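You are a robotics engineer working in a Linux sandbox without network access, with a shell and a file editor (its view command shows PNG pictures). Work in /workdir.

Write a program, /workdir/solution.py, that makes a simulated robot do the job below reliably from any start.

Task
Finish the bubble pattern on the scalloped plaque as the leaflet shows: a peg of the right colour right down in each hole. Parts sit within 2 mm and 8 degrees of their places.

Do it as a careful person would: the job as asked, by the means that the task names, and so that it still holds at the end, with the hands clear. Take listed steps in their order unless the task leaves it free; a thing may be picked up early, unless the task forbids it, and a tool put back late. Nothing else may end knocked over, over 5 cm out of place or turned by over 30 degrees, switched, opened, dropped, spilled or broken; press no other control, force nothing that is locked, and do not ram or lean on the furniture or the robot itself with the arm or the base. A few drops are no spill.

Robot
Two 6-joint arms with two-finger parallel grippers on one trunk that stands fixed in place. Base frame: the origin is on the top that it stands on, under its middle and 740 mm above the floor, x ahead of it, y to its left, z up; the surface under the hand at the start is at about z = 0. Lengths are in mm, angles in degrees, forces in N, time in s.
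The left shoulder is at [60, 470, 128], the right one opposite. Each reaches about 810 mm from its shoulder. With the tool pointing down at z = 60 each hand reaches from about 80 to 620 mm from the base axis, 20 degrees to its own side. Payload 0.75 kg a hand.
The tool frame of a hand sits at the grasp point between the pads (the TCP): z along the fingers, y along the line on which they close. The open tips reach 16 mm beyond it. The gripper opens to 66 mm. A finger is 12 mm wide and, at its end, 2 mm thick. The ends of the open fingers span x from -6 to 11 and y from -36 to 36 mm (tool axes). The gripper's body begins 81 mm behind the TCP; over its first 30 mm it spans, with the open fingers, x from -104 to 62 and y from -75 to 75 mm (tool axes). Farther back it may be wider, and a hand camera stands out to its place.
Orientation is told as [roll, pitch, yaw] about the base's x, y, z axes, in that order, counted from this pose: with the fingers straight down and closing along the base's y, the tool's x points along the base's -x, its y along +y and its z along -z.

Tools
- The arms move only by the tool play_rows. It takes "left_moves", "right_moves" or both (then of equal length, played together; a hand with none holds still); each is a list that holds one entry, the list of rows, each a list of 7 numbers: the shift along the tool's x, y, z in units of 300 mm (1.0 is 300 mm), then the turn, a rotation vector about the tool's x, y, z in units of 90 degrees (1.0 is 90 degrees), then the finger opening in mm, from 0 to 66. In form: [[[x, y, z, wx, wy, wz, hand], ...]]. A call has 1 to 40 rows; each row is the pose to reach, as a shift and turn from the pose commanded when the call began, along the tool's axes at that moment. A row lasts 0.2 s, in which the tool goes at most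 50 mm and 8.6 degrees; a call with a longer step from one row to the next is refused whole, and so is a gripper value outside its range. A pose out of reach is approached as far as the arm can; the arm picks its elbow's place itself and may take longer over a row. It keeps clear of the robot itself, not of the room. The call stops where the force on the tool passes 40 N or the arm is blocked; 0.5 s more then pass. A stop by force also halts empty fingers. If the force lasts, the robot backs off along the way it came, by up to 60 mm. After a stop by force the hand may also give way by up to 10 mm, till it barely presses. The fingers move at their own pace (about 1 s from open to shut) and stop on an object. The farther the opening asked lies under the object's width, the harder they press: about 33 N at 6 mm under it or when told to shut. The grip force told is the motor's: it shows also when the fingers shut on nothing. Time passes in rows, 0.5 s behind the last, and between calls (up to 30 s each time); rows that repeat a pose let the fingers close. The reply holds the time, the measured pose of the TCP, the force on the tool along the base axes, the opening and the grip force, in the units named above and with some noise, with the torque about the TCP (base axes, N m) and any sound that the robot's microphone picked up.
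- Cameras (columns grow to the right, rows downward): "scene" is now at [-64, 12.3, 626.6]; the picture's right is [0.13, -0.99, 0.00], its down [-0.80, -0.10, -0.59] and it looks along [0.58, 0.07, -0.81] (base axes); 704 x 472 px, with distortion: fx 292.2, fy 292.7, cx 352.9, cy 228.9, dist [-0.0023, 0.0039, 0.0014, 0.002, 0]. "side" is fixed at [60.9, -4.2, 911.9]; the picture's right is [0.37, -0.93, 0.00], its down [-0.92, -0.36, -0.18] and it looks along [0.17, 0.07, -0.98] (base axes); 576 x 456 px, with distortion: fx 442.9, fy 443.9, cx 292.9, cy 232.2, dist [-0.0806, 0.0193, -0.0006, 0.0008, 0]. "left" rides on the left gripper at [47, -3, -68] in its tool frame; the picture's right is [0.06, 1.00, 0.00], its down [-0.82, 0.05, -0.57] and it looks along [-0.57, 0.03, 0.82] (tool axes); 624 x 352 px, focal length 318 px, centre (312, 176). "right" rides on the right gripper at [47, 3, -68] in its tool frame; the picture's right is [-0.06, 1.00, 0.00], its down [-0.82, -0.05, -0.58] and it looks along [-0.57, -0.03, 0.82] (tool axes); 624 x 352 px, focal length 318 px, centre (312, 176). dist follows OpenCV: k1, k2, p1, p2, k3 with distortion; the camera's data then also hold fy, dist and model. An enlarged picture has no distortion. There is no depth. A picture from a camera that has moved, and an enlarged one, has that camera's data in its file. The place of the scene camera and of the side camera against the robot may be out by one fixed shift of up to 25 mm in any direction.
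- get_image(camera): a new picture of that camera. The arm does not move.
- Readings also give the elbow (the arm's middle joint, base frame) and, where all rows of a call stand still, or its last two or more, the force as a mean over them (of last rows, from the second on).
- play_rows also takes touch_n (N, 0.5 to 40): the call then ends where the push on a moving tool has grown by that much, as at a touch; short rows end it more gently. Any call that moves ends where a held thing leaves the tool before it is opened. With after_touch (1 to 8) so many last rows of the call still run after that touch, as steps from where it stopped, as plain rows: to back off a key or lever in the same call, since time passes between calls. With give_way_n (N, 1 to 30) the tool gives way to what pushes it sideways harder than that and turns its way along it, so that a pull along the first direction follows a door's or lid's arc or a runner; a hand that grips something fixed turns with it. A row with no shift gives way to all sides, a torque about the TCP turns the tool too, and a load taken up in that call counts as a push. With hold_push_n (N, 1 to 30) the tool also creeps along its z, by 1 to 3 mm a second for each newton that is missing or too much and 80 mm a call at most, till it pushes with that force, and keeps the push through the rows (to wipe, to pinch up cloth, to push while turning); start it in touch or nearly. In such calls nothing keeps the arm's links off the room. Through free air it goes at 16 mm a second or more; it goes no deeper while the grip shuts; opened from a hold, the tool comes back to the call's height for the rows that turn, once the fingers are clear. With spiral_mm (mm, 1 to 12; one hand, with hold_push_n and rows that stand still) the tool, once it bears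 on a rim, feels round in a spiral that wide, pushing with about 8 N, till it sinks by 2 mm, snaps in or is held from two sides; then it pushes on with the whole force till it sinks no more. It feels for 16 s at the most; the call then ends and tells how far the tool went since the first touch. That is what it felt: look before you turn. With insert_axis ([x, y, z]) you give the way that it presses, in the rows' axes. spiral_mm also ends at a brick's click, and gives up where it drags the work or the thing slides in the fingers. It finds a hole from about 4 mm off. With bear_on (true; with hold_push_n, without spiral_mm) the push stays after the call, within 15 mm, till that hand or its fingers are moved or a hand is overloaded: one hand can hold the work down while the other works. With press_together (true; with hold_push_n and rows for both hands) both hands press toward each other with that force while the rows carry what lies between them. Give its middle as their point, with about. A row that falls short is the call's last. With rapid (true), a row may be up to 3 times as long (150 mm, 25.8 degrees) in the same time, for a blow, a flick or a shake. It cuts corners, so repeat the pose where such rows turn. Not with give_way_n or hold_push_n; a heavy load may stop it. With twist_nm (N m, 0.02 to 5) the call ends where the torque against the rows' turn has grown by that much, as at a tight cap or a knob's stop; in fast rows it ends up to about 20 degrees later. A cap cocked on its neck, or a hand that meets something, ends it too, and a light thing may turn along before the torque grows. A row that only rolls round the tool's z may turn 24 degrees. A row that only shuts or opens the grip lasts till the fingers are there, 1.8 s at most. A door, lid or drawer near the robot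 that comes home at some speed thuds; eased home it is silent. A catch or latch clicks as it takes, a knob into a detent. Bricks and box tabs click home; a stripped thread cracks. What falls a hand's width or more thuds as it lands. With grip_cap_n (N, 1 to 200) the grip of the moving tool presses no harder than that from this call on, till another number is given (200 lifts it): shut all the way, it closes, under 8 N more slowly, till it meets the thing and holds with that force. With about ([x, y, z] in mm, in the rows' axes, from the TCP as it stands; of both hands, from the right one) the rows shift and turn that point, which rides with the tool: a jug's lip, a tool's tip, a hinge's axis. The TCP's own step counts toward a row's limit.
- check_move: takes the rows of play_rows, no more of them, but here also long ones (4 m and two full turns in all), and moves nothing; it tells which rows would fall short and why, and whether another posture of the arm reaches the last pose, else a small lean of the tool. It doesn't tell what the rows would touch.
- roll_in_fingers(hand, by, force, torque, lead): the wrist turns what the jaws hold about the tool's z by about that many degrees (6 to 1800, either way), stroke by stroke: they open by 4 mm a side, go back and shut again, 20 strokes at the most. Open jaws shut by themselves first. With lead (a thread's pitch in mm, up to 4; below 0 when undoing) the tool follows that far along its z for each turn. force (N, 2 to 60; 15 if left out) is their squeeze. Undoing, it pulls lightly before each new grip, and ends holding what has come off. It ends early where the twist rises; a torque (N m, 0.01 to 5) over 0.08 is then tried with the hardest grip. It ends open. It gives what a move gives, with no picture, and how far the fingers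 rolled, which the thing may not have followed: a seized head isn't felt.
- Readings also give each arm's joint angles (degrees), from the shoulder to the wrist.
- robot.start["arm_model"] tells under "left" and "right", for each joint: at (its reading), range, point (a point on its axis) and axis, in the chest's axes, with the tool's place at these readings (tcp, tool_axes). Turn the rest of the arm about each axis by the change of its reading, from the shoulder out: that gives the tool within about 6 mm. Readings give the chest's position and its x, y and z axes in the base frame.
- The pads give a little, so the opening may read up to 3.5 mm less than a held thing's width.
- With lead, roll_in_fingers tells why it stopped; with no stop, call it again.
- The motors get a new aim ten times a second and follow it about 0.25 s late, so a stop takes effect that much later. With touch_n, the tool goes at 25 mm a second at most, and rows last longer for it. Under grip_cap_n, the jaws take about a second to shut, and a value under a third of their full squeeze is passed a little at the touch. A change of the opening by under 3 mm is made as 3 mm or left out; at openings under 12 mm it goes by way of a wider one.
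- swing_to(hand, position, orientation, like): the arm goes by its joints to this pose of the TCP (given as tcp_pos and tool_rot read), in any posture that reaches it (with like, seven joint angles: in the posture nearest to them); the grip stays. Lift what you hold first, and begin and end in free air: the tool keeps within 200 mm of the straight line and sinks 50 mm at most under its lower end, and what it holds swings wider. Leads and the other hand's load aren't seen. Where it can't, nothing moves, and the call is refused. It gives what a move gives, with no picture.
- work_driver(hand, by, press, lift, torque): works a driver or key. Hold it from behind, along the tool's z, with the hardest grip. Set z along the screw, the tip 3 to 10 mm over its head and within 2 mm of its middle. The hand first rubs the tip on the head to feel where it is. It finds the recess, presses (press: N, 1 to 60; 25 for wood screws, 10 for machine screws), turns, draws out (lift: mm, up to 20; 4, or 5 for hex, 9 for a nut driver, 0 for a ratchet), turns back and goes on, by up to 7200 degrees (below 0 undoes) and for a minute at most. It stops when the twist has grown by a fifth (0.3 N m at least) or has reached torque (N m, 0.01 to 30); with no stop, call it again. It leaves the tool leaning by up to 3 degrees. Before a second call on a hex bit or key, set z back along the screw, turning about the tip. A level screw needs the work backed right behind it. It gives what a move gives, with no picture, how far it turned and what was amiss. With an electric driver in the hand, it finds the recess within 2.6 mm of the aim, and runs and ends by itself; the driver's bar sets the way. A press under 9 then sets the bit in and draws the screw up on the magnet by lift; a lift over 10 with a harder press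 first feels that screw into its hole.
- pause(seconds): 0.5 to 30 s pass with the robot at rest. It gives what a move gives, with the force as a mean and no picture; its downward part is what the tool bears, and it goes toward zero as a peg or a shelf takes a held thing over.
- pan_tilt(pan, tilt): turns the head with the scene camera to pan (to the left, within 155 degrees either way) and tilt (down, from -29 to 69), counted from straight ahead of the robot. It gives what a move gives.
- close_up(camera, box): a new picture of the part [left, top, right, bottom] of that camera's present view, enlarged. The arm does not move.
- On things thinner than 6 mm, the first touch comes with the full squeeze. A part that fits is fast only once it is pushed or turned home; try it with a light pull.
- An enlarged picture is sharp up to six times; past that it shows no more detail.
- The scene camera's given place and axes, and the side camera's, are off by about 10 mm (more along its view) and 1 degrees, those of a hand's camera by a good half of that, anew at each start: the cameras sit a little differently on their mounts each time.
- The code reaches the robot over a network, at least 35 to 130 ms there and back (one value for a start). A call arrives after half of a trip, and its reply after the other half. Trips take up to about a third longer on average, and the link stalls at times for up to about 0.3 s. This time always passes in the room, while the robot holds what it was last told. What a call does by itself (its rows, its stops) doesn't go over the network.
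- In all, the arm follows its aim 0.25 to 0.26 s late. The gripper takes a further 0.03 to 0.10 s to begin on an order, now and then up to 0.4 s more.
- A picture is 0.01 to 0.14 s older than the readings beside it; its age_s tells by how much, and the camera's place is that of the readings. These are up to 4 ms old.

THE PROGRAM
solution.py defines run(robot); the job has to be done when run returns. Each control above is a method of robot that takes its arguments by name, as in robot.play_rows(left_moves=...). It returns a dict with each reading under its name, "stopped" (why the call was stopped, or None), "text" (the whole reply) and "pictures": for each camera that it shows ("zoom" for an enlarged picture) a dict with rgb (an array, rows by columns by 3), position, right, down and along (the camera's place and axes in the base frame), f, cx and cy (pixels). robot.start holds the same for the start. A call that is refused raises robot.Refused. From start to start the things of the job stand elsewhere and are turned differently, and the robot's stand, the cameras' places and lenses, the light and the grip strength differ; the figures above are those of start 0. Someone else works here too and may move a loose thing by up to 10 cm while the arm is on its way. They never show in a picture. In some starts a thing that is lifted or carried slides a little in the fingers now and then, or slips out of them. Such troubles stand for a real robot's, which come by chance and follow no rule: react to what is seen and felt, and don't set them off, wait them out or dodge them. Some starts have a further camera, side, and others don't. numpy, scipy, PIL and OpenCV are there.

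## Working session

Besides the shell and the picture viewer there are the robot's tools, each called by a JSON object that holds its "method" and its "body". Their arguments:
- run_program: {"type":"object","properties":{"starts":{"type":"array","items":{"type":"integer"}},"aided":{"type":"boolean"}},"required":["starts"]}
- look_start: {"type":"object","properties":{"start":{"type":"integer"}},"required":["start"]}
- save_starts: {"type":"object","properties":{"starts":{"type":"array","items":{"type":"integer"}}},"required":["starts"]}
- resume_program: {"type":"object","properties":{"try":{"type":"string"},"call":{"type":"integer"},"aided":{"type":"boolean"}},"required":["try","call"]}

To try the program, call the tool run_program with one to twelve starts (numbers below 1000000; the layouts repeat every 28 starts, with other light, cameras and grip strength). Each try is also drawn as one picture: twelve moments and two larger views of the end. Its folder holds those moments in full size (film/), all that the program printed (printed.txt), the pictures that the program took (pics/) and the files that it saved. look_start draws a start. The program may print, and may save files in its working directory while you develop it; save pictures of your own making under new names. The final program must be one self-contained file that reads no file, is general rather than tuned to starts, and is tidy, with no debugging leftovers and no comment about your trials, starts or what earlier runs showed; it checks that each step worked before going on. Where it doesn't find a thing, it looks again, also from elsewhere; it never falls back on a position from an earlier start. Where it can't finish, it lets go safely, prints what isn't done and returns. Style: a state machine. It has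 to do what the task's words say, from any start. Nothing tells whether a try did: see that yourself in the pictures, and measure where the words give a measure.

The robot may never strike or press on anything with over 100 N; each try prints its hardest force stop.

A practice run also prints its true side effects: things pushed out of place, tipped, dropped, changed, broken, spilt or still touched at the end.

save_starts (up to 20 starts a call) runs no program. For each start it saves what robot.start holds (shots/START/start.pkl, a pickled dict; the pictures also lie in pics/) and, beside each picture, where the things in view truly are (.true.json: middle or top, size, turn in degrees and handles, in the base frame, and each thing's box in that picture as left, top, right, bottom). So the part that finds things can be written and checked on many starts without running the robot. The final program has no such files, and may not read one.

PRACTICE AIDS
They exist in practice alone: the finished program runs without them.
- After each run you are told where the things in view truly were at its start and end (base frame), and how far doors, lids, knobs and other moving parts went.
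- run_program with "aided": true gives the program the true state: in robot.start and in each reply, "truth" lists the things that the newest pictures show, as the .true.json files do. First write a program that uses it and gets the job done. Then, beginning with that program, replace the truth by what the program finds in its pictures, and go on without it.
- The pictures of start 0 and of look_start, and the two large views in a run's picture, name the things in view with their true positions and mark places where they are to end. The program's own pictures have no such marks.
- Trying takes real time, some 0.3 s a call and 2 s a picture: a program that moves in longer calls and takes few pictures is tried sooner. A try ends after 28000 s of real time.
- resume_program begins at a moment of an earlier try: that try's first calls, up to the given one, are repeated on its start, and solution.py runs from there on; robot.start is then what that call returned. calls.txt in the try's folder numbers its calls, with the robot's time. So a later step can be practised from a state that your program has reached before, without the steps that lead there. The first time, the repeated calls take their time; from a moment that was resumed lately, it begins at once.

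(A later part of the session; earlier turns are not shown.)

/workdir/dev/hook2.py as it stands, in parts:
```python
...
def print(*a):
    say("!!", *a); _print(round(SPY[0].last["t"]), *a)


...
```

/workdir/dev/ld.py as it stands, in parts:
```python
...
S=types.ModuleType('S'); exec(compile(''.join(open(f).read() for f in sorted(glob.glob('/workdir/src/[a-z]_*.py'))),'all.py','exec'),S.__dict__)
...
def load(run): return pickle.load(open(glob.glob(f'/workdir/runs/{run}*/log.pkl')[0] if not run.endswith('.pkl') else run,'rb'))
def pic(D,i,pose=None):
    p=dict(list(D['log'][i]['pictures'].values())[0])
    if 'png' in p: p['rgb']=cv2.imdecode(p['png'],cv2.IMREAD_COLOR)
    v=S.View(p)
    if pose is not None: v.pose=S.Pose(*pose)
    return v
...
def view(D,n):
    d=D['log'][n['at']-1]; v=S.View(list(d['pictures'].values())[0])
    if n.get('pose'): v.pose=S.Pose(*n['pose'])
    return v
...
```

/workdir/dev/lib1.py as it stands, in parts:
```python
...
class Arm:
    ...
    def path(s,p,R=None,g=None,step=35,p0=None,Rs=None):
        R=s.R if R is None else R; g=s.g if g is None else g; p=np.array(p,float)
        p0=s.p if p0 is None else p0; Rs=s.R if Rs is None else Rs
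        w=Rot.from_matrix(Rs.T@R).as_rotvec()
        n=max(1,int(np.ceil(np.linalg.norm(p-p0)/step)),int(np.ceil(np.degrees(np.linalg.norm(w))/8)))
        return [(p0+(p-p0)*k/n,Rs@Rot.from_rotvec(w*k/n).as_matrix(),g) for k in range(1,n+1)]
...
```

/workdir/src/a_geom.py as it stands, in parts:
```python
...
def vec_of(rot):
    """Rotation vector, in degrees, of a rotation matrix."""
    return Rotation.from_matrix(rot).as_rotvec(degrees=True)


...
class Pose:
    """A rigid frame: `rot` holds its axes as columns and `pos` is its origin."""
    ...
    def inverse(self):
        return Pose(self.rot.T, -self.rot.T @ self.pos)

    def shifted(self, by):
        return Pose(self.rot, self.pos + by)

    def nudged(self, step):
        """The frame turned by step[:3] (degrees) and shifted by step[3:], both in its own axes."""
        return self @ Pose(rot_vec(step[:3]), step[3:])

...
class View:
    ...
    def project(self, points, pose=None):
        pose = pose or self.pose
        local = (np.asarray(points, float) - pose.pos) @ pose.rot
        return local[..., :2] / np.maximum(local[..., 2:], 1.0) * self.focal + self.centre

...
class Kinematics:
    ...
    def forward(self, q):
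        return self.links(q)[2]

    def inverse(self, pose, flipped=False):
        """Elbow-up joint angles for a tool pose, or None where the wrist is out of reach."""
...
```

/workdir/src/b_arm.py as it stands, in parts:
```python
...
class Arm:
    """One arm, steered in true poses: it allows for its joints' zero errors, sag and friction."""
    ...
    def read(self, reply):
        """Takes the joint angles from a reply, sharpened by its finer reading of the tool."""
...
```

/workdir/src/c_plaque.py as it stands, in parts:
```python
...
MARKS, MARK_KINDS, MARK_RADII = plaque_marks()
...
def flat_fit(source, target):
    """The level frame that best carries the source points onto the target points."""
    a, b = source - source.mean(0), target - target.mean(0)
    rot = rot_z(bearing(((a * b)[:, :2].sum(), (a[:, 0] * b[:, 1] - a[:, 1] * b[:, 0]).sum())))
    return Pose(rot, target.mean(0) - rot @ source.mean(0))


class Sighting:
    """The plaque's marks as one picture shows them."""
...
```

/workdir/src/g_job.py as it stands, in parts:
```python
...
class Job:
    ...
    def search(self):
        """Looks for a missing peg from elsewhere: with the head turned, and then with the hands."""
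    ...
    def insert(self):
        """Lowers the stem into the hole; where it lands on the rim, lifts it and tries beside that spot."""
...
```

```bash
cd /workdir && cat dev/c4.py; ls runs; cat runs/019*/trace.txt | head -120
```

```text
import sys; sys.path.insert(0,'/workdir/dev')
from ld import *
D=load(sys.argv[1])
class Rb: start=D['start']
A={s:S.Arm(Rb,s) for s in('left','right')}; n=0
def tool(d,s): return S.Pose(S.Rotation.from_euler("xyz", d[s + "_tool_rot"], degrees=True).as_matrix() @ S.TOOL_DOWN, d[s+'_tcp_pos'])
for s in A: 
    print('start',s,(tool(D['start'],s).inverse()@A[s].lens.told).pos, A[s].mount.pos, D['start']['chest position'], D['start']['chest axes'])
for i,d in enumerate(D['log']):
    if 't' in d:
        last=d
        for a in A.values(): a.read(d)
    elif d['args'].get('camera') in A:
        a=A[d['args']['camera']]; v=pic(D,i); T=tool(last,a.side)
        if i<125 and (i>55 or i%4==0): print(i,a.side,'tcp-fk',T.pos-a.kin.forward(a.joints).pos,'cam in tcp',(T.inverse()@v.told).pos,a.joints.round())
002_start1
004_start0
005_start0
006_start0
006_start16
006_start4
007_start0
008_start0
009_start0
010_start20
011_start28
011_start29
011_start31
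011_start41
011_start49
011_start55
012_start49
013_start5
014_start5
015_start19
016_start5
017_start5
018_start5
019_start5
START call 0 t 0 left
FIND_PLAQUE call 2 t 4 left
   plaque 0 40 spots (35, 13, array([230.2,  31. ,  15.4]), 0.4)
CALIBRATE call 5 t 5 left
   calib [8, 8] rms 0.25 [213.6  20.4  15. ] [ 2.1  0.7 -0.2 -4.2 -0.6 -1.3][  0.5   0.2   0.3  -2.5  -0.5 -11.8] [ 1.1 -0.1  0.1 -1.6 -0.3  0.2][-0.2 -0.1 -0.1  3.5  0.4 -2.6]
SURVEY call 40 t 94 left
   plaque 18 66 spots (66, 23, array([213.6,  20.3,  15. ]), 0.0)
   filled [] loose [('gr', 183, -180, 23), ('bl', 201, -295, 13), ('bl', 214, 211, 23), ('gr', 177, 234, 23), ('bl', 162, 295, 23), ('re', 201, 273, 23), ('ye', 138, 257, 23), ('re', 225, -225, 23), ('gr', 316, -182, 23), ('ye', 268, -225, 23), ('re', 268, -180, 23), ('pi', 226, -180, 23), ('re', 253, 190, 23), ('pi', 238, 252, 23), ('pi', 277, 229, 23)] holders 2 leaflet [373.3   3.    0. ]
CHOOSE call 48 t 94 left
MEASURE call 48 t 94 left blue [213.9 210.7  23. ]
   identify 19 2 True [217.1 211.7  22.8] tilt 0@54 [true [218.0, 211.0, 20.0] tilt 0]
   grasp head lean 0 [ 57.   2. 127.   4.  51.  -6.]
PICK call 52 t 110 left
   locate 20 shift [-0.5 -0.3  0. ] clear 0.87 
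     move 54 z 32.0 miss [0.5 0.1 1.3] F [-2.2  5.1  1.2] w 32.9
     move 55 z 19.8 miss [1.2 0.4 0.9] F [-2.3  5.4  0. ] w 32.9
     move 57 z 33.7 miss [-0.2 -0.7 -0.3] F [ 0.8  0.8 -5.5] w 19.4
AIM call 58 t 121 left held [ 4.1  0.  13.9] [ -0.1  -0.1 -57.3] hole None
   plaque 21 27 spots (20, 6, array([213.1,  20.1,  14.9]), 0.6)
   locate 22 shift [0.4 2.3 0. ] clear 0.80 [true [286.0, 59.0, 48.0] tilt 5]
INSERT call 61 t 126 left held [ 6.3 -0.8 13.7] [ -0.1  -0.1 -57.3] hole 2
     move 61 z 36.0 miss [-1.5  1.2 -0.8] F [-4.8  9.9  0.3] w 19.4
     move 62 z 29.4 miss [-0.   0.  -0.6] F [-5.5  9.7 -1.1] w 19.4
     move 63 z 23.4 miss [0.2 0.4 4.1] F [0.4 2.6 8.9] w 19.4
   locate 23 shift [-0.2 -0.7  0. ] clear 0.73 [true [283.0, 53.0, 27.0] tilt 1]
     move 65 z 32.4 miss [-0.2  0.5  0.6] F [ 0.5  0.  -6.2] w 19.4
     move 66 z 36.6 miss [ 1.   1.1 -0.3] F [  6.  -10.7  -1.3] w 19.4
     move 67 z 30.0 miss [ 0.4  0.3 -0.3] F [-5.6  9.8 -0.8] w 19.4
     move 68 z 23.9 miss [-0.2 -0.1 -0.6] F [-0.2 -1.1  4.1] w 19.4
     move 69 z 20.4 miss [ 0.1 -0.  -0.7] F [-2.8  7.2  2.9] w 19.4
     move 70 z 17.1 miss [0.1 0.1 1.7] F [ 3.4 -4.  11.2] w 19.4
RELEASE call 71 t 137 left held [ 5.6 -0.6 14.3] [ -0.1  -0.1 -57.3] hole 2
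   locate 24 shift [-0.1 -0.4  0. ] clear 0.70 [true [283.0, 53.0, 17.0] tilt 0]
CHOOSE call 74 t 141 left
MEASURE call 74 t 141 left blue [161.9 295.4  23. ]
   identify 25 2 True [166.3 297.7  23.3] tilt 0@177 [true [166.0, 296.0, 20.0] tilt 0]
   grasp head lean 0 [ 56. -16. 146.   4.  50.  -4.]
PICK call 78 t 153 left
   locate 26 shift [-0.5 -0.7 -0. ] clear 0.86 
     move 80 z 32.5 miss [ 1.3 -1.1  0.4] F [-1.6  5.6 -0.2] w 32.9
     move 81 z 20.3 miss [ 1.5 -0.1  0.1] F [-3.3  5.9 -0.3] w 32.9
     move 83 z 33.9 miss [ 0.8 -0.1  0.7] F [-0.4  0.7 -7. ] w 19.4
AIM call 84 t 164 left held [ 4.5  0.  13.1] [ -0.1  -0.  -57.3] hole 2
   plaque 27 17 spots (12, 6, array([212.8,  19.8,  14.8]), 0.6)
   locate 28 shift [0.1 0.3 0. ] clear 0.82 [true [269.0, 23.0, 50.0] tilt 6]
INSERT call 87 t 169 left held [ 4.8  0.2 13.1] [ -0.1  -0.  -57.3] hole 1
     move 87 z 35.5 miss [-0.1  1.  -0.9] F [-4.4 10.8  0.1] w 19.4
     move 88 z 28.9 miss [-0.8  0.6 -0.5] F [-5.2 10.2 -1.1] w 19.4
     move 89 z 22.9 miss [-0.4  0.3 -0.4] F [-0.3  0.9  2.7] w 19.4
     move 90 z 19.4 miss [-0.5  0.1  0.2] F [ 0.6 -0.6  3.8] w 19.4
     move 91 z 16.1 miss [-0.5  0.1  1.3] F [ 0.5 -1.1  5.7] w 19.4
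RELEASE call 92 t 176 left held [ 4.8  0.2 13.1] [ -0.1  -0.  -57.3] hole 1
   locate 29 shift [0.6 0.4 0. ] clear 0.73 [true [266.0, 20.0, 17.0] tilt 0]
CHOOSE call 95 t 180 left
MEASURE call 96 t 187 right blue [ 200.9 -294.9   13. ]
   orient 30 55:tilt 11@-60 z15 53:tilt 15@156 z15 51:tilt 14@146 z15
   identify 31 2 True [ 204.8 -294.2   15. ] tilt 0@-111 [true [205.0, -295.0, 12.0] tilt 0]
   grasp head lean 12 [ 50.  -1. 134.   1.  59.  -3.]
PICK call 100 t 199 right
   locate 32 shift [-0.4  0.3 -0. ] clear 0.81 
     move 102 z 24.2 miss [ 0.6 -0.6  1.5] F [-2.9 -5.9  0.2] w 32.9
     move 103 z 12.0 miss [ 0.7 -0.3  0.9] F [-3.1 -5.8  0.4] w 32.9
     move 105 z 25.8 miss [0.1 0.8 1.5] F [ 0.1 -1.9 -6.5] w 19.4
AIM call 106 t 212 right held [ 3.6  0.  14.6] [ 11.6   0.  -56.1] hole 1
   plaque 33 19 spots (14, 6, array([213.4,  20.8,  14.9]), 0.1)
   locate 34 shift [-0.5 -0.8 -0. ] clear 0.68 [true [285.0, -18.0, 47.0] tilt 6]
INSERT call 109 t 217 right held [ 4.   0.9 14.6] [ 11.6   0.  -56.1] hole 0
     move 109 z 36.8 miss [-0.1 -0.1 -0.8] F [ -5.  -13.1  -1.1] w 19.4
     move 110 z 30.3 miss [-0.6 -0.5 -0.3] F [ -5.7 -13.3  -1.9] w 19.4
     move 111 z 24.2 miss [-0.6 -0.1 -0.8] F [-0.1 -0.6  2.7] w 19.4
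     move 112 z 20.7 miss [-0.7  0.  -0.9] F [0.6 0.4 3. ] w 19.4
     move 113 z 17.4 miss [-0.   0.   1.1] F [-2.5 -8.8  2.7] w 19.4
RELEASE call 114 t 224 right held [ 4.   0.9 14.6] [ 11.6   0.  -56.1] hole 0
   locate 35 shift [-0.4  0.3  0. ] clear 0.81 [true [284.0, -14.0, 17.0] tilt 0]
CHOOSE call 117 t 228 right
MEASURE call 117 t 228 right red [ 224.8 -224.7   23. ]
   identify 36 2 True [ 229.7 -226.4   23.1] tilt 0@167 [true [231.0, -227.0, 19.0] tilt 0]
   grasp head lean 0 [ 54.   2. 128.   2.  51.  -7.]
PICK call 121 t 240 right
   locate 37 shift [-0.3  0.6 -0. ] clear 0.78 
     move 123 z 32.3 miss [-1.  -0.3 -0.2] F [-3.  -7.1 -0.1] w 28.1
     move 124 z 20.1 miss [ 0.2 -0.3 -0.3] F [-3.2 -6.6 -0.4] w 28.1
     move 126 z 33.1 miss [-0.6  0.1  0.1] F [ 0.7 -1.7 -4.9] w 14.8
AIM call 127 t 251 right held [ 3.2  0.  12.7] [  0.1  -0.  -57.3] hole 0
   plaque 38 14 spots (14, 10, array([213.8,  20.8,  15.3]), 0.2)
   locate 39 shift [-0.4  0.   0. ] clear 0.76 [true [253.0, -36.0, 48.0] tilt 6]
INSERT call 130 t 255 right held [ 3.3  0.3 12.7] [  0.1  -0.  -57.3] hole 3
     move 130 z 36.0 miss [-0.7  0.3 -1. ] F [ -3.6 -10.1  -0.7] w 14.8
     move 131 z 29.4 miss [-0.5  0.   0.3] F [ -3.7 -10.5   0. ] w 14.8
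     move 132 z 23.4 miss [-0.6  0.7  1.8] F [-2.3 -6.   6.3] w 14.8
     move 133 z 19.9 miss [-0.5 -0.3 -0.1] F [-0.3  2.6  4.4] w 14.8
     move 134 z 16.6 miss [-0.3  0.   0.1] F [1.  0.1 5.1] w 14.8
RELEASE call 135 t 262 right held [ 3.3  0.3 12.7] [  0.1  -0.  -57.3] hole 3
   locate 40 shift [-0.2  0.2  0. ] clear 0.85 [true [250.0, -33.0, 16.0] tilt 0]
CHOOSE call 138 t 266 right
MEASURE call 138 t 266 right red [ 268. -180.   23.]
   identify 41 2 True [ 273.5 -180.5   23.1] tilt 0@-176 [true [276.0, -181.0, 19.0] tilt 0]
   grasp head lean 0 [ 52.  12. 114.   2.  55.   4.]
PICK call 142 t 277 right
   locate 42 shift [-0.4  1.5  0. ] clear 0.84 
     move 144 z 32.3 miss [0.6 0.5 0.6] F [-3.9 -5.9 -0.4] w 28.1
     move 145 z 20.1 miss [0.8 0.2 1. ] F [-3.5 -6.2 -0.5] w 28.1
     move 147 z 34.3 miss [1.4 0.9 0.4] F [ 0.8 -0.6 -5.5] w 14.8
AIM call 148 t 288 right held [ 3.8  0.  14. ] [  0.    0.2 -57.3] hole 3
   plaque 43 16 spots (15, 6, array([212.9,  20.9,  15. ]), 0.4)
   locate 44 shift [-0.7 -0.4  0. ] clear 0.79 [true [235.0, -2.0, 50.0] tilt 6]
INSERT call 151 t 292 right held [ 4.3  0.5 14. ] [  0.    0.2 -57.3] hole 4
     move 151 z 36.9 miss [ 0.4  0.2 -0.5] F [ -3.4 -11.3   0. ] w 14.8
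     move 152 z 30.3 miss [-1.   0.7 -1. ] F [ -4.3 -11.   -0.8] w 14.8
     move 153 z 24.3 miss [-0.4  0.4  1.1] F [0.6 1.1 3.3] w 14.8
     move 154 z 20.8 miss [-0.2  0.7  0.3] F [ 0.1 -0.4  3.1] w 14.8
     move 155 z 17.5 miss [-0.2  0.3  1. ] F [2.  0.6 2.5] w 14.8
RELEASE call 156 t 299 right held [ 4.3  0.5 14. ] [  0.    0.2 -57.3] hole 4
   locate 45 shift [-0.1  0.2  0. ] clear 0.81 [true [231.0, 1.0, 16.0] tilt 0]
CHOOSE call 159 t 303 right
MEASURE call 160 t 310 left red [200.5 273.1  23. ]
   identify 46 2 True [203.9 274.5  23. ] tilt 0@154 [true [204.0, 273.0, 19.0] tilt 0]
   grasp head lean 0 [ 52.  -8. 139.   4.  49.  -1.]
PICK call 164 t 322 left
   locate 47 shift [-0.4 -0.7  0. ] clear 0.78 
```

```bash
cd /workdir && cat > dev/c5.py <<'EOF'
import sys; sys.path.insert(0,'/workdir/dev')
from ld import *
from scipy.optimize import least_squares
D=load(sys.argv[1])
class Rb: start=D['start']
A={s:S.Arm(Rb,s) for s in('left','right')}
R={s:[] for s in A}
for s in A: R[s].append((A[s].joints.copy(),A[s].lens.told))
for i,d in enumerate(D['log']):
    if 't' in d:
        for a in A.values(): a.read(d)
    elif d['args'].get('camera') in A and d['call']=='get_image':
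        a=A[d['args']['camera']]; p=list(d['pictures'].values())[0]
        axes=np.array([p["right"], p["down"], p["along"]], float).T
        R[a.side].append((a.joints.copy(),S.Pose(S.Rotation.from_matrix(axes).as_matrix(),p['position'])))
for s,a in A.items():
    T=[a.kin.forward(q) for q,_ in R[s]]; C=[c for _,c in R[s]]
    M=np.vstack([np.hstack([t.rot,np.eye(3)]) for t in T]); y=np.concatenate([c.pos-t.pos for t,c in zip(T,C)])
    x=np.linalg.lstsq(M,y,rcond=None)[0]; print(s,len(T),'m,b',x,'rms',np.std(M@x-y),'rigid rms',np.std(M[:,:3]@np.linalg.lstsq(M[:,:3],y,rcond=None)[0]-y))
    for (q,c),t in zip(R[s],T):
        m=t.inverse()@c; print(q.round(),m.pos,S.vec_of(a.mount.rot.T@m.rot))
EOF
python3 dev/c5.py 019
```

```text
left 17 m,b [ 47.08  -2.85 -68.72   0.22   1.05  -0.72] rms 0.11958700773808101 rigid rms 0.3534872176578589
[51.  9. 75. -0. 98. 50.] [ 46.67  -1.72 -67.98] [0. 0. 0.]
[70.  7. 99.  0. 74.  1.] [ 47.69  -2.26 -67.98] [-0.05 -0.03  0.02]
[76. 18. 88.  0. 74. 63.] [ 47.2   -1.66 -68.17] [ 0.01  0.   -0.01]
[ 74.  36.  61.   2. 101.  50.] [ 47.08  -2.07 -67.91] [-0.06  0.03  0.04]
[ 69.  35.  61.   0. 106.   1.] [ 47.84  -2.24 -67.87] [-0.03  0.    0.06]
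[ 70.  -4. 123.  -1.  43.   2.] [ 48.27  -2.33 -68.28] [-0.02 -0.02  0.04]
[ 61.   7. 108.   2.  54. -59.] [ 48.2   -3.21 -68.25] [-0.07  0.06  0.04]
[ 64.  28.  75.  -1.  87. -60.] [ 47.93  -3.14 -67.65] [-0.01  0.01  0.05]
[69. 18. 95.  0. 67.  0.] [ 47.97  -2.27 -68.05] [-0.02 -0.01  0.04]
[ 60.  22.  90.   4.  63. -57.] [ 48.27  -3.07 -68.15] [-0.06  0.03  0.01]
[63. 27. 82.  4. 65.  7.] [ 47.92  -2.11 -67.89] [-0.03 -0.02 -0.  ]
[62. 17. 98.  4. 60.  5.] [ 47.73  -2.   -68.25] [-0.01 -0.   -0.04]
[ 62.  15. 102.   5.  53.   8.] [ 47.89  -1.89 -68.16] [-0.01 -0.01 -0.  ]
[66. 21. 92.  4. 61. -6.] [ 48.32  -2.03 -67.99] [-0.01  0.    0.01]
[ 68.  15. 102.   4.  58.  -4.] [ 48.1   -2.38 -68.1 ] [ 0.   -0.01  0.03]
[ 74.  14. 103.   4.  57.   2.] [ 48.1   -2.32 -68.06] [-0.02 -0.02 -0.01]
[76. 21. 92.  4. 61.  4.] [ 47.81  -2.38 -68.19] [-0.04  0.04 -0.  ]
right 15 m,b [ 47.11   2.86 -68.18  -0.03  -0.56  -0.22] rms 0.11956091123936216 rigid rms 0.2095181955917036
[54. 25. 59.  0. 98. 53.] [ 47.14   2.35 -68.  ] [0. 0. 0.]
[72. 18. 84.  0. 78.  1.] [ 47.55   2.68 -68.11] [0.05 0.01 0.03]
[ 65.  28.  72.   0.  80. -61.] [ 47.5    3.09 -67.95] [0.03 0.07 0.04]
[ 67.  55.  26.  -1. 118. -49.] [ 47.52   3.18 -67.99] [-0.05  0.07  0.07]
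[72. 37. 57.  0. 98.  0.] [ 47.42   2.66 -67.56] [0.02 0.11 0.07]
[ 72.   6. 111.  -0.  46.   1.] [ 47.76   2.83 -68.01] [0.01 0.03 0.03]
[78. 18. 92. -2. 59. 58.] [ 47.22   2.38 -68.31] [-0.08 -0.03  0.1 ]
[76. 44. 48.  1. 98. 60.] [ 47.23   2.21 -68.02] [0.05 0.03 0.  ]
[72. 29. 77. -0. 74.  1.] [ 47.84   2.7  -67.72] [0.08 0.06 0.07]
[ 67.  35.  69.  -8.  78. -49.] [ 47.58   3.04 -67.93] [0.   0.09 0.04]
[65. 25. 87.  2. 63.  7.] [ 47.77   2.57 -68.04] [0.02 0.06 0.  ]
[69. 29. 79.  2. 66. -5.] [ 47.61   2.81 -68.  ] [0.05 0.05 0.03]
[71. 22. 91.  2. 61. -4.] [ 47.59   2.85 -68.01] [0.   0.05 0.02]
[74. 31. 77.  2. 67. -1.] [ 47.89   2.78 -67.83] [0.01 0.07 0.06]
[76. 21. 93.  1. 61.  2.] [ 47.67   2.69 -68.09] [-0.    0.03  0.02]
```

```bash
cd /workdir && cat > dev/c6.py <<'EOF'
import sys; sys.path.insert(0,'/workdir/dev')
from ld import *
from scipy.optimize import least_squares
D=load(sys.argv[1])
class Rb: start=D['start']
A={s:S.Arm(Rb,s) for s in('left','right')}
shots=[]
for i,d in enumerate(D['log'][:40]):
    if 't' in d:
        for a in A.values(): a.read(d)
    elif d['args'].get('camera') in A and d['call']=='get_image':
        a=A[d['args']['camera']]; v=pic(D,i); v.joints=a.joints.copy(); s=S.Sighting(v)
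        if s.search() is not None: shots.append((a,s))
n=[n for n in D['notes'] if n['tag']=='plaque'][1]
pl=S.Pose(*n['view'][1])@S.Pose(*n['camera']).inverse()
pl=S.flat_fit(S.MARKS,pl@S.MARKS*[1,1,0]+15*S.UP)
print([t for t in D['start']['truth'] if 'plaq' in t['name'] or 'board' in t['name']])
for mode in ('told','rigid','rigid+b'):
    arms=list(A.values())
    spread=np.tile([1.0, 0.5, 0.5, 3.5, 1.2, 1.2, 0.4, 0.4, 0.4, 4.0, 4.0, 6.0]+[1.0 if mode=='rigid+b' else 1e-3]*3,2)
    def misses(x):
        errors,out=dict(zip(arms,x[3:].reshape(2,15))),[x[3:]/spread]
        F=pl.nudged([0,0,x[0],x[1],x[2],0])
        for arm,seen in shots:
            e=errors[arm]
            if mode=='told': cam=(arm.kin.forward(seen.view.joints+e[:6])@arm.kin.forward(seen.view.joints).inverse()@seen.view.told).nudged(e[6:12])
            else: cam=(arm.kin.forward(seen.view.joints+e[:6])@arm.mount.nudged(e[6:12])).shifted(e[12:])
            out.append((seen.view.project(F@S.MARKS[seen.marks],cam)-seen.pixels[seen.spots]).ravel()*3/np.sqrt(len(seen.marks)))
        return np.concatenate(out)
    f=least_squares(misses,np.zeros(33))
    print(mode,'rms',np.sqrt(np.mean(f.fun[30:]**2)),'cost',f.cost,pl.nudged([0,0,*f.x[:3],0]).pos); print(f.x[3:].reshape(2,15))
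    for a,e in zip(arms,f.x[3:].reshape(2,15)): print('  cam in tool',a.mount.nudged(e[6:12]).pos)
EOF
python3 dev/c6.py 019
```

```text
[{'name': 'scalloped plaque', 'centre': [218.0, 19.0, 9.0], 'size': [214.0, 214.0, 18.0], 'yaw': -82.0, 'tilt': 0, 'foot_top_z': [0.0, 18.0]}, {'name': 'plaque leaflet', 'centre': [471.0, 0.0, 133.0], 'size': [420.0, 193.0, 265.0], 'yaw': -92.0, 'tilt': 0, 'foot_top_z': [0.0, 265.0]}]
told rms 0.24917783772377314 cost 33.81573155023082 [213.64  20.41  15.  ]
[[  2.13   0.7   -0.15  -4.17  -0.62  -1.36   0.53   0.19   0.33  -2.45  -0.52 -11.7    0.    -0.    -0.  ]
 [  1.06  -0.05   0.08  -1.55  -0.33   0.16  -0.2   -0.11  -0.09   3.51   0.45  -2.59  -0.     0.    -0.  ]]
  cam in tool [ 53.67  -4.58 -77.25]
  cam in tool [ 48.04   5.93 -70.37]
rigid rms 0.26230779841360263 cost 36.775136216880185 [214.52  20.33  15.  ]
[[  1.97   0.66  -0.04  -4.19  -0.68  -1.52   0.45   0.21   0.39  -3.33  -0.98 -12.32  -0.    -0.    -0.  ]
 [  0.94  -0.08   0.14  -1.54  -0.27   0.13  -0.33  -0.13  -0.12   4.27   0.12  -2.51   0.     0.     0.  ]]
  cam in tool [ 54.35  -5.5  -77.49]
  cam in tool [ 48.22   6.7  -70.11]
rigid+b rms 0.2297795602326042 cost 32.252052926360825 [217.22  20.38  15.  ]
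[[  1.61   0.6   -0.06  -4.2   -0.58  -1.83   0.38   0.25   0.46  -3.14  -1.33 -12.33  -0.06  -1.42  -0.49]
 [  0.61  -0.08   0.19  -1.53  -0.26  -0.14  -0.37  -0.15  -0.16   4.02  -0.23  -2.36   0.06   1.42   0.55]]
  cam in tool [ 54.65  -5.33 -77.3 ]
  cam in tool [ 48.44   6.46 -69.79]
```

```bash
cd /workdir && grep -A22 "^INSERT" runs/019*/trace.txt | grep -v "^MEASURE\|^CHOOSE\|identify\|grasp" | awk '/^INSERT/{p=1} /^PICK/{p=0} p' | sed -n 30,200p; python3 - <<'EOF'
import sys; sys.path.insert(0,'/workdir/dev')
from ld import *
D=load('019')
last=None
for i,d in enumerate(D['log']):
    if 't' in d:
        for s in('left','right'):
            k=s+'_moves'
            if k in d['args']:
                c=d['args'][k][0][-1][-1]
                if d[s+'_grasp_force']>5 and (s,c)!=last: print(i,s,c,d[s+'_gripper_width'],d[s+'_grasp_force'])
                last=(s,c)
EOF
```

```text
   locate 35 shift [-0.4  0.3  0. ] clear 0.81 [true [284.0, -14.0, 17.0] tilt 0]
INSERT call 130 t 255 right held [ 3.3  0.3 12.7] [  0.1  -0.  -57.3] hole 3
     move 130 z 36.0 miss [-0.7  0.3 -1. ] F [ -3.6 -10.1  -0.7] w 14.8
     move 131 z 29.4 miss [-0.5  0.   0.3] F [ -3.7 -10.5   0. ] w 14.8
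     move 132 z 23.4 miss [-0.6  0.7  1.8] F [-2.3 -6.   6.3] w 14.8
     move 133 z 19.9 miss [-0.5 -0.3 -0.1] F [-0.3  2.6  4.4] w 14.8
     move 134 z 16.6 miss [-0.3  0.   0.1] F [1.  0.1 5.1] w 14.8
RELEASE call 135 t 262 right held [ 3.3  0.3 12.7] [  0.1  -0.  -57.3] hole 3
   locate 40 shift [-0.2  0.2  0. ] clear 0.85 [true [250.0, -33.0, 16.0] tilt 0]
INSERT call 151 t 292 right held [ 4.3  0.5 14. ] [  0.    0.2 -57.3] hole 4
     move 151 z 36.9 miss [ 0.4  0.2 -0.5] F [ -3.4 -11.3   0. ] w 14.8
     move 152 z 30.3 miss [-1.   0.7 -1. ] F [ -4.3 -11.   -0.8] w 14.8
     move 153 z 24.3 miss [-0.4  0.4  1.1] F [0.6 1.1 3.3] w 14.8
     move 154 z 20.8 miss [-0.2  0.7  0.3] F [ 0.1 -0.4  3.1] w 14.8
     move 155 z 17.5 miss [-0.2  0.3  1. ] F [2.  0.6 2.5] w 14.8
RELEASE call 156 t 299 right held [ 4.3  0.5 14. ] [  0.    0.2 -57.3] hole 4
   locate 45 shift [-0.1  0.2  0. ] clear 0.81 [true [231.0, 1.0, 16.0] tilt 0]
INSERT call 173 t 337 left held [ 4.1  0.4 13.3] [  0.1  -0.  -57.3] hole 6
     move 173 z 36.0 miss [-0.2  0.   0.5] F [-5.1  8.5 -0.9] w 14.8
     move 174 z 29.4 miss [-0.3  0.   0.5] F [-2.8  6.   0.8] w 14.8
     move 175 z 23.3 miss [-0.5 -0.5  1.9] F [-0.3  1.3  6.4] w 14.8
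   locate 50 shift [-0.4  0.6  0. ] clear 0.77 [true [251.0, 73.0, 29.0] tilt 2]
     move 177 z 31.8 miss [ 0.5 -0.4  0.6] F [ 2.  -2.2 -5.2] w 14.8
     move 178 z 34.4 miss [ 0.6  0.1 -0.6] F [ 4.7 -9.7 -1.8] w 14.8
     move 179 z 27.8 miss [ 0.3  0.5 -0.1] F [-4.1  8.2 -0.4] w 14.8
     move 180 z 21.7 miss [ 1.1 -0.   4.3] F [ 0.5  0.3 11.9] w 14.6
     move 181 z 31.0 miss [ 1.  -0.3  1.1] F [-0.8  0.6 -4.9] w 14.6
     move 182 z 34.5 miss [ 0.5  0.4 -0.5] F [ 4.7 -9.9 -0.6] w 14.6
     move 183 z 27.8 miss [0.3 0.6 0.2] F [-3.7  9.1  1.1] w 14.6
     move 184 z 21.7 miss [0.8 0.6 5. ] F [-0.2  0.1 11.7] w 14.6
     move 185 z 31.8 miss [1.1 0.5 1.5] F [ 1.5 -3.6 -4.2] w 14.6
     move 186 z 34.4 miss [-1.   0.2 -1.5] F [  5.3 -10.6  -1.4] w 14.6
     move 187 z 27.8 miss [-0.1  0.1 -0.2] F [-4.5  9.4  0.3] w 14.6
     move 188 z 21.7 miss [1.4 0.  2.8] F [-0.4  0.4  6. ] w 14.6
     move 189 z 30.3 miss [0.5 0.2 0.7] F [ 0.1 -0.5 -4.9] w 14.6
INSPECT call 190 t 358 left held [ 4.8  0.3 11.7] [  0.1  -0.  -57.3] hole 6
   orient 51 43:tilt 5@-79 z97 31:tilt 14@15 z96 29:tilt 37@28 z97
AIM call 196 t 382 left held [ 4.6  0.3 10.6] [ -4.5  -1.4 -57.1] hole 6
   plaque 52 16 spots (16, 11, array([213.3,  19.8,  15. ]), 0.6)
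   locate 53 shift [-0.1  0.6  0. ] clear 0.75 [true [255.0, 77.0, 46.0] tilt 6]
INSERT call 199 t 385 left held [ 5.2  0.5 10.5] [ -4.5  -1.4 -57.1] hole 6
     move 199 z 33.6 miss [-0.  -0.9 -0.7] F [-4.1  9.  -0.4] w 14.6
     move 200 z 27.0 miss [-0.4 -0.2 -0.1] F [-4.2  7.7  0.3] w 14.6
     move 201 z 20.9 miss [-0.1 -0.   4.9] F [-1.4  5.6  8.1] w 14.6
   locate 54 shift [ 0.7 -0.7  0. ] clear 0.77 [true [252.0, 73.0, 26.0] tilt 1]
     move 203 z 30.8 miss [ 0.5 -0.1  0.5] F [ 0.5  0.2 -5.7] w 14.6
     move 204 z 35.0 miss [-0.5  0.2  0.4] F [ 4.5 -8.9 -1.9] w 14.6
     move 205 z 28.3 miss [-0.   1.1  0.2] F [-5.5  8.3 -0.2] w 14.6
     move 206 z 22.3 miss [-0.8 -0.  -0.4] F [-0.2  2.3  3.7] w 14.6
     move 207 z 18.8 miss [-0.3  0.1  0.6] F [ 0.3 -1.4  3.7] w 14.6
     move 208 z 15.5 miss [-0.8  0.2  1.5] F [-1.6  1.7  6.4] w 14.6
RELEASE call 209 t 397 left held [ 4.3  0.7 11.9] [ -4.5  -1.4 -57.1] hole 6
   locate 55 shift [ 0. -0.  0.] clear 0.71 [true [251.0, 73.0, 16.0] tilt 0]
INSERT call 225 t 426 left held [ 4.1  0.4 12.4] [ -0.1  -0.  -57.3] hole 5
     move 225 z 35.0 miss [-0.2  1.  -0.3] F [-4.1 10.1  0. ] w 14.6
     move 226 z 28.4 miss [-0.  -1.   0.2] F [-3.1  8.4  1.3] w 14.6
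     move 227 z 22.4 miss [-0.9 -0.5  1.5] F [0.7 1.2 5. ] w 14.6
     move 228 z 18.9 miss [-0.3 -0.1  0.8] F [-0.1  0.   3.5] w 14.6
     move 229 z 15.6 miss [-0.3  0.1  0.1] F [ 1.1 -1.1  5.4] w 14.6
RELEASE call 230 t 433 left held [ 4.1  0.4 12.4] [ -0.1  -0.  -57.3] hole 5
   locate 60 shift [ 0.1 -0.5 -0. ] clear 0.71 [true [232.0, 40.0, 16.0] tilt 0]
INSERT call 246 t 462 left held [ 4.6  0.  13.7] [ -0.2   0.  -57.3] hole 9
     move 246 z 36.7 miss [0.3 1.  0.2] F [-2.9  8.1 -1. ] w 17.5
     move 247 z 30.1 miss [0.  0.8 0.3] F [-3.1  8.4  0.4] w 17.5
     move 248 z 24.1 miss [-1.   0.  -0.7] F [-0.8  2.9  3.2] w 17.5
     move 249 z 20.6 miss [-0.2 -0.1  0.5] F [0.3 2.3 3.2] w 17.5
     move 250 z 17.3 miss [-0.3 -0.1  1.4] F [ 1.1 -0.5  4. ] w 17.5
RELEASE call 251 t 468 left held [ 4.6  0.  13.7] [ -0.2   0.  -57.3] hole 9
   locate 65 shift [ 0.4 -0.9  0. ] clear 0.77 [true [206.0, 71.0, 17.0] tilt 0]
INSERT call 268 t 508 right held [ 3.8  0.4 13.7] [ -0.2   0.1 -57.3] hole 7
     move 268 z 36.8 miss [-0.1 -0.6  0.1] F [-2.7 -9.4 -0.2] w 17.6
     move 269 z 30.2 miss [-0.3 -0.6 -0.1] F [ -3.5 -10.3  -0.1] w 17.6
     move 270 z 24.1 miss [-0.2 -0.3  0.9] F [-0.5 -2.5  4.1] w 17.6
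     move 271 z 20.6 miss [ 0.6 -0.2  0.3] F [0.6 1.2 3. ] w 17.6
     move 272 z 17.3 miss [ 0.3 -0.1 -0.4] F [1.6 1.  5.8] w 17.6
RELEASE call 273 t 515 right held [ 3.8  0.4 13.7] [ -0.2   0.1 -57.3] hole 7
   locate 70 shift [ 0.1  0.  -0. ] clear 0.77 [true [206.0, -32.0, 17.0] tilt 0]
INSERT call 289 t 546 right held [ 4.9  0.6 12.5] [  0.1   0.1 -57.3] hole 8
     move 289 z 35.7 miss [-0.9  0.4 -0.4] F [ -3.7 -11.8  -0.2] w 17.6
     move 290 z 29.1 miss [-0.7 -0.1  0.2] F [ -3.  -12.8  -1.1] w 17.6
     move 291 z 23.0 miss [-0.5 -0.3 -1.3] F [ 0.2 -2.5  2.3] w 17.6
     move 292 z 19.5 miss [-0.8  0.1 -1.2] F [ 0.1 -3.8  2.8] w 17.6
     move 293 z 16.2 miss [-0.5  0.1  0.5] F [0.3 2.4 7. ] w 17.6
RELEASE call 294 t 552 right held [ 4.9  0.6 12.5] [  0.1   0.1 -57.3] hole 8
   locate 75 shift [-0.1  0.1  0. ] clear 0.82 [true [194.0, 19.0, 17.0] tilt 0]
INSERT call 310 t 584 right held [ 4.5  0.5 14.5] [ -0.1  -0.1 -57.3] hole 10
     move 310 z 37.5 miss [ 0.9 -1.1 -0.2] F [ -2.2 -10.   -0.2] w 22.3
     move 311 z 30.9 miss [-0.5 -1.3 -0. ] F [-1. -9.  1.] w 22.3
     move 312 z 24.9 miss [-0.7 -0.4 -1. ] F [-0.8 -2.4  2.1] w 22.3
     move 313 z 21.4 miss [-0.2 -0.3  0.7] F [0.3 1.5 3.4] w 22.3
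     move 314 z 18.1 miss [-0.7 -0.2  1.1] F [1.  1.2 2.8] w 22.3
RELEASE call 315 t 590 right held [ 4.5  0.5 14.5] [ -0.1  -0.1 -57.3] hole 10
   locate 80 shift [-0.1 -0.1  0. ] clear 0.81 [true [164.0, -30.0, 18.0] tilt 0]
INSERT call 333 t 630 left held [ 4.4  0.1 13. ] [ -0.1  -0.1 -57.3] hole 12
     move 333 z 36.4 miss [-0.4  0.3  0.3] F [-2.5  8.  -0.2] w 22.5
     move 334 z 29.8 miss [ 0.2  0.8 -0.2] F [-1.7  9.3  0.1] w 22.5
     move 335 z 23.7 miss [-0.3  0.4  2.8] F [ 1.1 -0.6  9.1] w 22.5
   locate 85 shift [-0.1 -0.   0. ] clear 0.83 [true [164.0, 63.0, 29.0] tilt 0]
     move 337 z 32.2 miss [ 0.4 -0.4 -0.7] F [ 0.3  0.2 -5. ] w 22.5
     move 338 z 35.7 miss [-0.1 -0.6 -1. ] F [  2.6 -10.1  -2.3] w 22.5
     move 339 z 29.1 miss [ 0.7 -0.2  0.5] F [-2.2  8.8 -0.1] w 22.5
     move 340 z 23.0 miss [-0.1  0.1  3.7] F [ 1.1 -0.4 11.5] w 22.5
     move 341 z 31.7 miss [ 0.5 -0.2  0.3] F [ 0.9 -1.1 -4.7] w 22.5
     move 342 z 35.8 miss [ 0.4 -1.3  0.3] F [  3.1 -10.5  -1.3] w 22.5
     move 343 z 29.1 miss [-0.3 -0.3 -0.1] F [-2.1  8.2  0. ] w 22.5
     move 344 z 23.0 miss [-0.1  0.1  5.6] F [ 0.1  1.7 14.4] w 22.5
     move 345 z 33.7 miss [0.4 0.2 0.1] F [ 0.1 -0.8 -5.1] w 22.5
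     move 346 z 35.6 miss [-0.2  0.7  0.2] F [ 2.3 -9.9 -1.9] w 22.5
     move 347 z 29.1 miss [-0.1 -0.6 -0. ] F [-1.4  9.6  0. ] w 22.5
     move 348 z 23.0 miss [ 0.8 -0.4 -0.1] F [ 0.5 -0.8  3.8] w 22.5
     move 349 z 19.5 miss [ 0.9 -0.3  0.3] F [ 0.4 -2.9  3.5] w 22.5
     move 350 z 16.2 miss [ 0.6 -0.1  2.3] F [0.7 1.5 7.2] w 22.5
RELEASE call 351 t 651 left held [ 4.3 -0.  12.3] [ -0.1  -0.1 -57.3] hole 12
   locate 86 shift [ 0.2 -0.3  0. ] clear 0.81 [true [162.0, 64.0, 18.0] tilt 0]
--
INSERT call 367 t 682 left held [ 5.5 -0.  12.7] [ -0.3   0.  -57.3] hole 11
     move 367 z 36.6 miss [-1.   1.   0.1] F [-2.  10.9  0.3] w 22.3
     move 368 z 30.0 miss [-0.5  0.4  0. ] F [-1.7 10.2  0.1] w 22.3
     move 369 z 23.9 miss [-0.6 -0.1  0.5] F [1.3 0.3 4.2] w 22.3
     move 370 z 20.4 miss [-0.6 -0.2  0.9] F [ 1.1 -0.4  5.1] w 22.3
     move 371 z 17.1 miss [-0.6 -0.6  1.6] F [0.9 0.6 6.3] w 22.3
RELEASE call 372 t 688 left held [ 5.5 -0.  12.7] [ -0.3   0.  -57.3] hole 11
   locate 91 shift [-0.2 -0.4 -0. ] clear 0.84 [true [155.0, 16.0, 18.0] tilt 0]
SURVEY call 375 t 692 left
   plaque 92 47 spots (47, 10, array([213.7,  20.2,  14.9]), 0.0)
   filled [0, 1, 2, 3, 4, 5, 6, 7, 8, 9, 10, 11, 12] loose [('ye', 140, 257, 23), ('ye', 268, -225, 23)] holders 2 leaflet [373.3   3.    0. ]
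FINISH call 384 t 700 left
!! Done: every hole has its peg.
56 left 13.0 19.4 28.1
82 left 13.0 19.4 27.4
104 right 13.0 19.4 27.6
125 right 7.800000000000001 14.8 19.1
146 right 7.800000000000001 14.8 18.8
168 left 7.800000000000001 14.8 18.8
196 left 7.800000000000001 14.6 18.4
220 left 7.800000000000001 14.6 18.3
241 left 11.0 17.5 28.1
263 right 11.0 17.6 27.7
284 right 11.0 17.6 19.7
305 right 15.8 22.3 27.1
328 left 15.8 22.5 27.8
362 left 15.8 22.3 27.7
```

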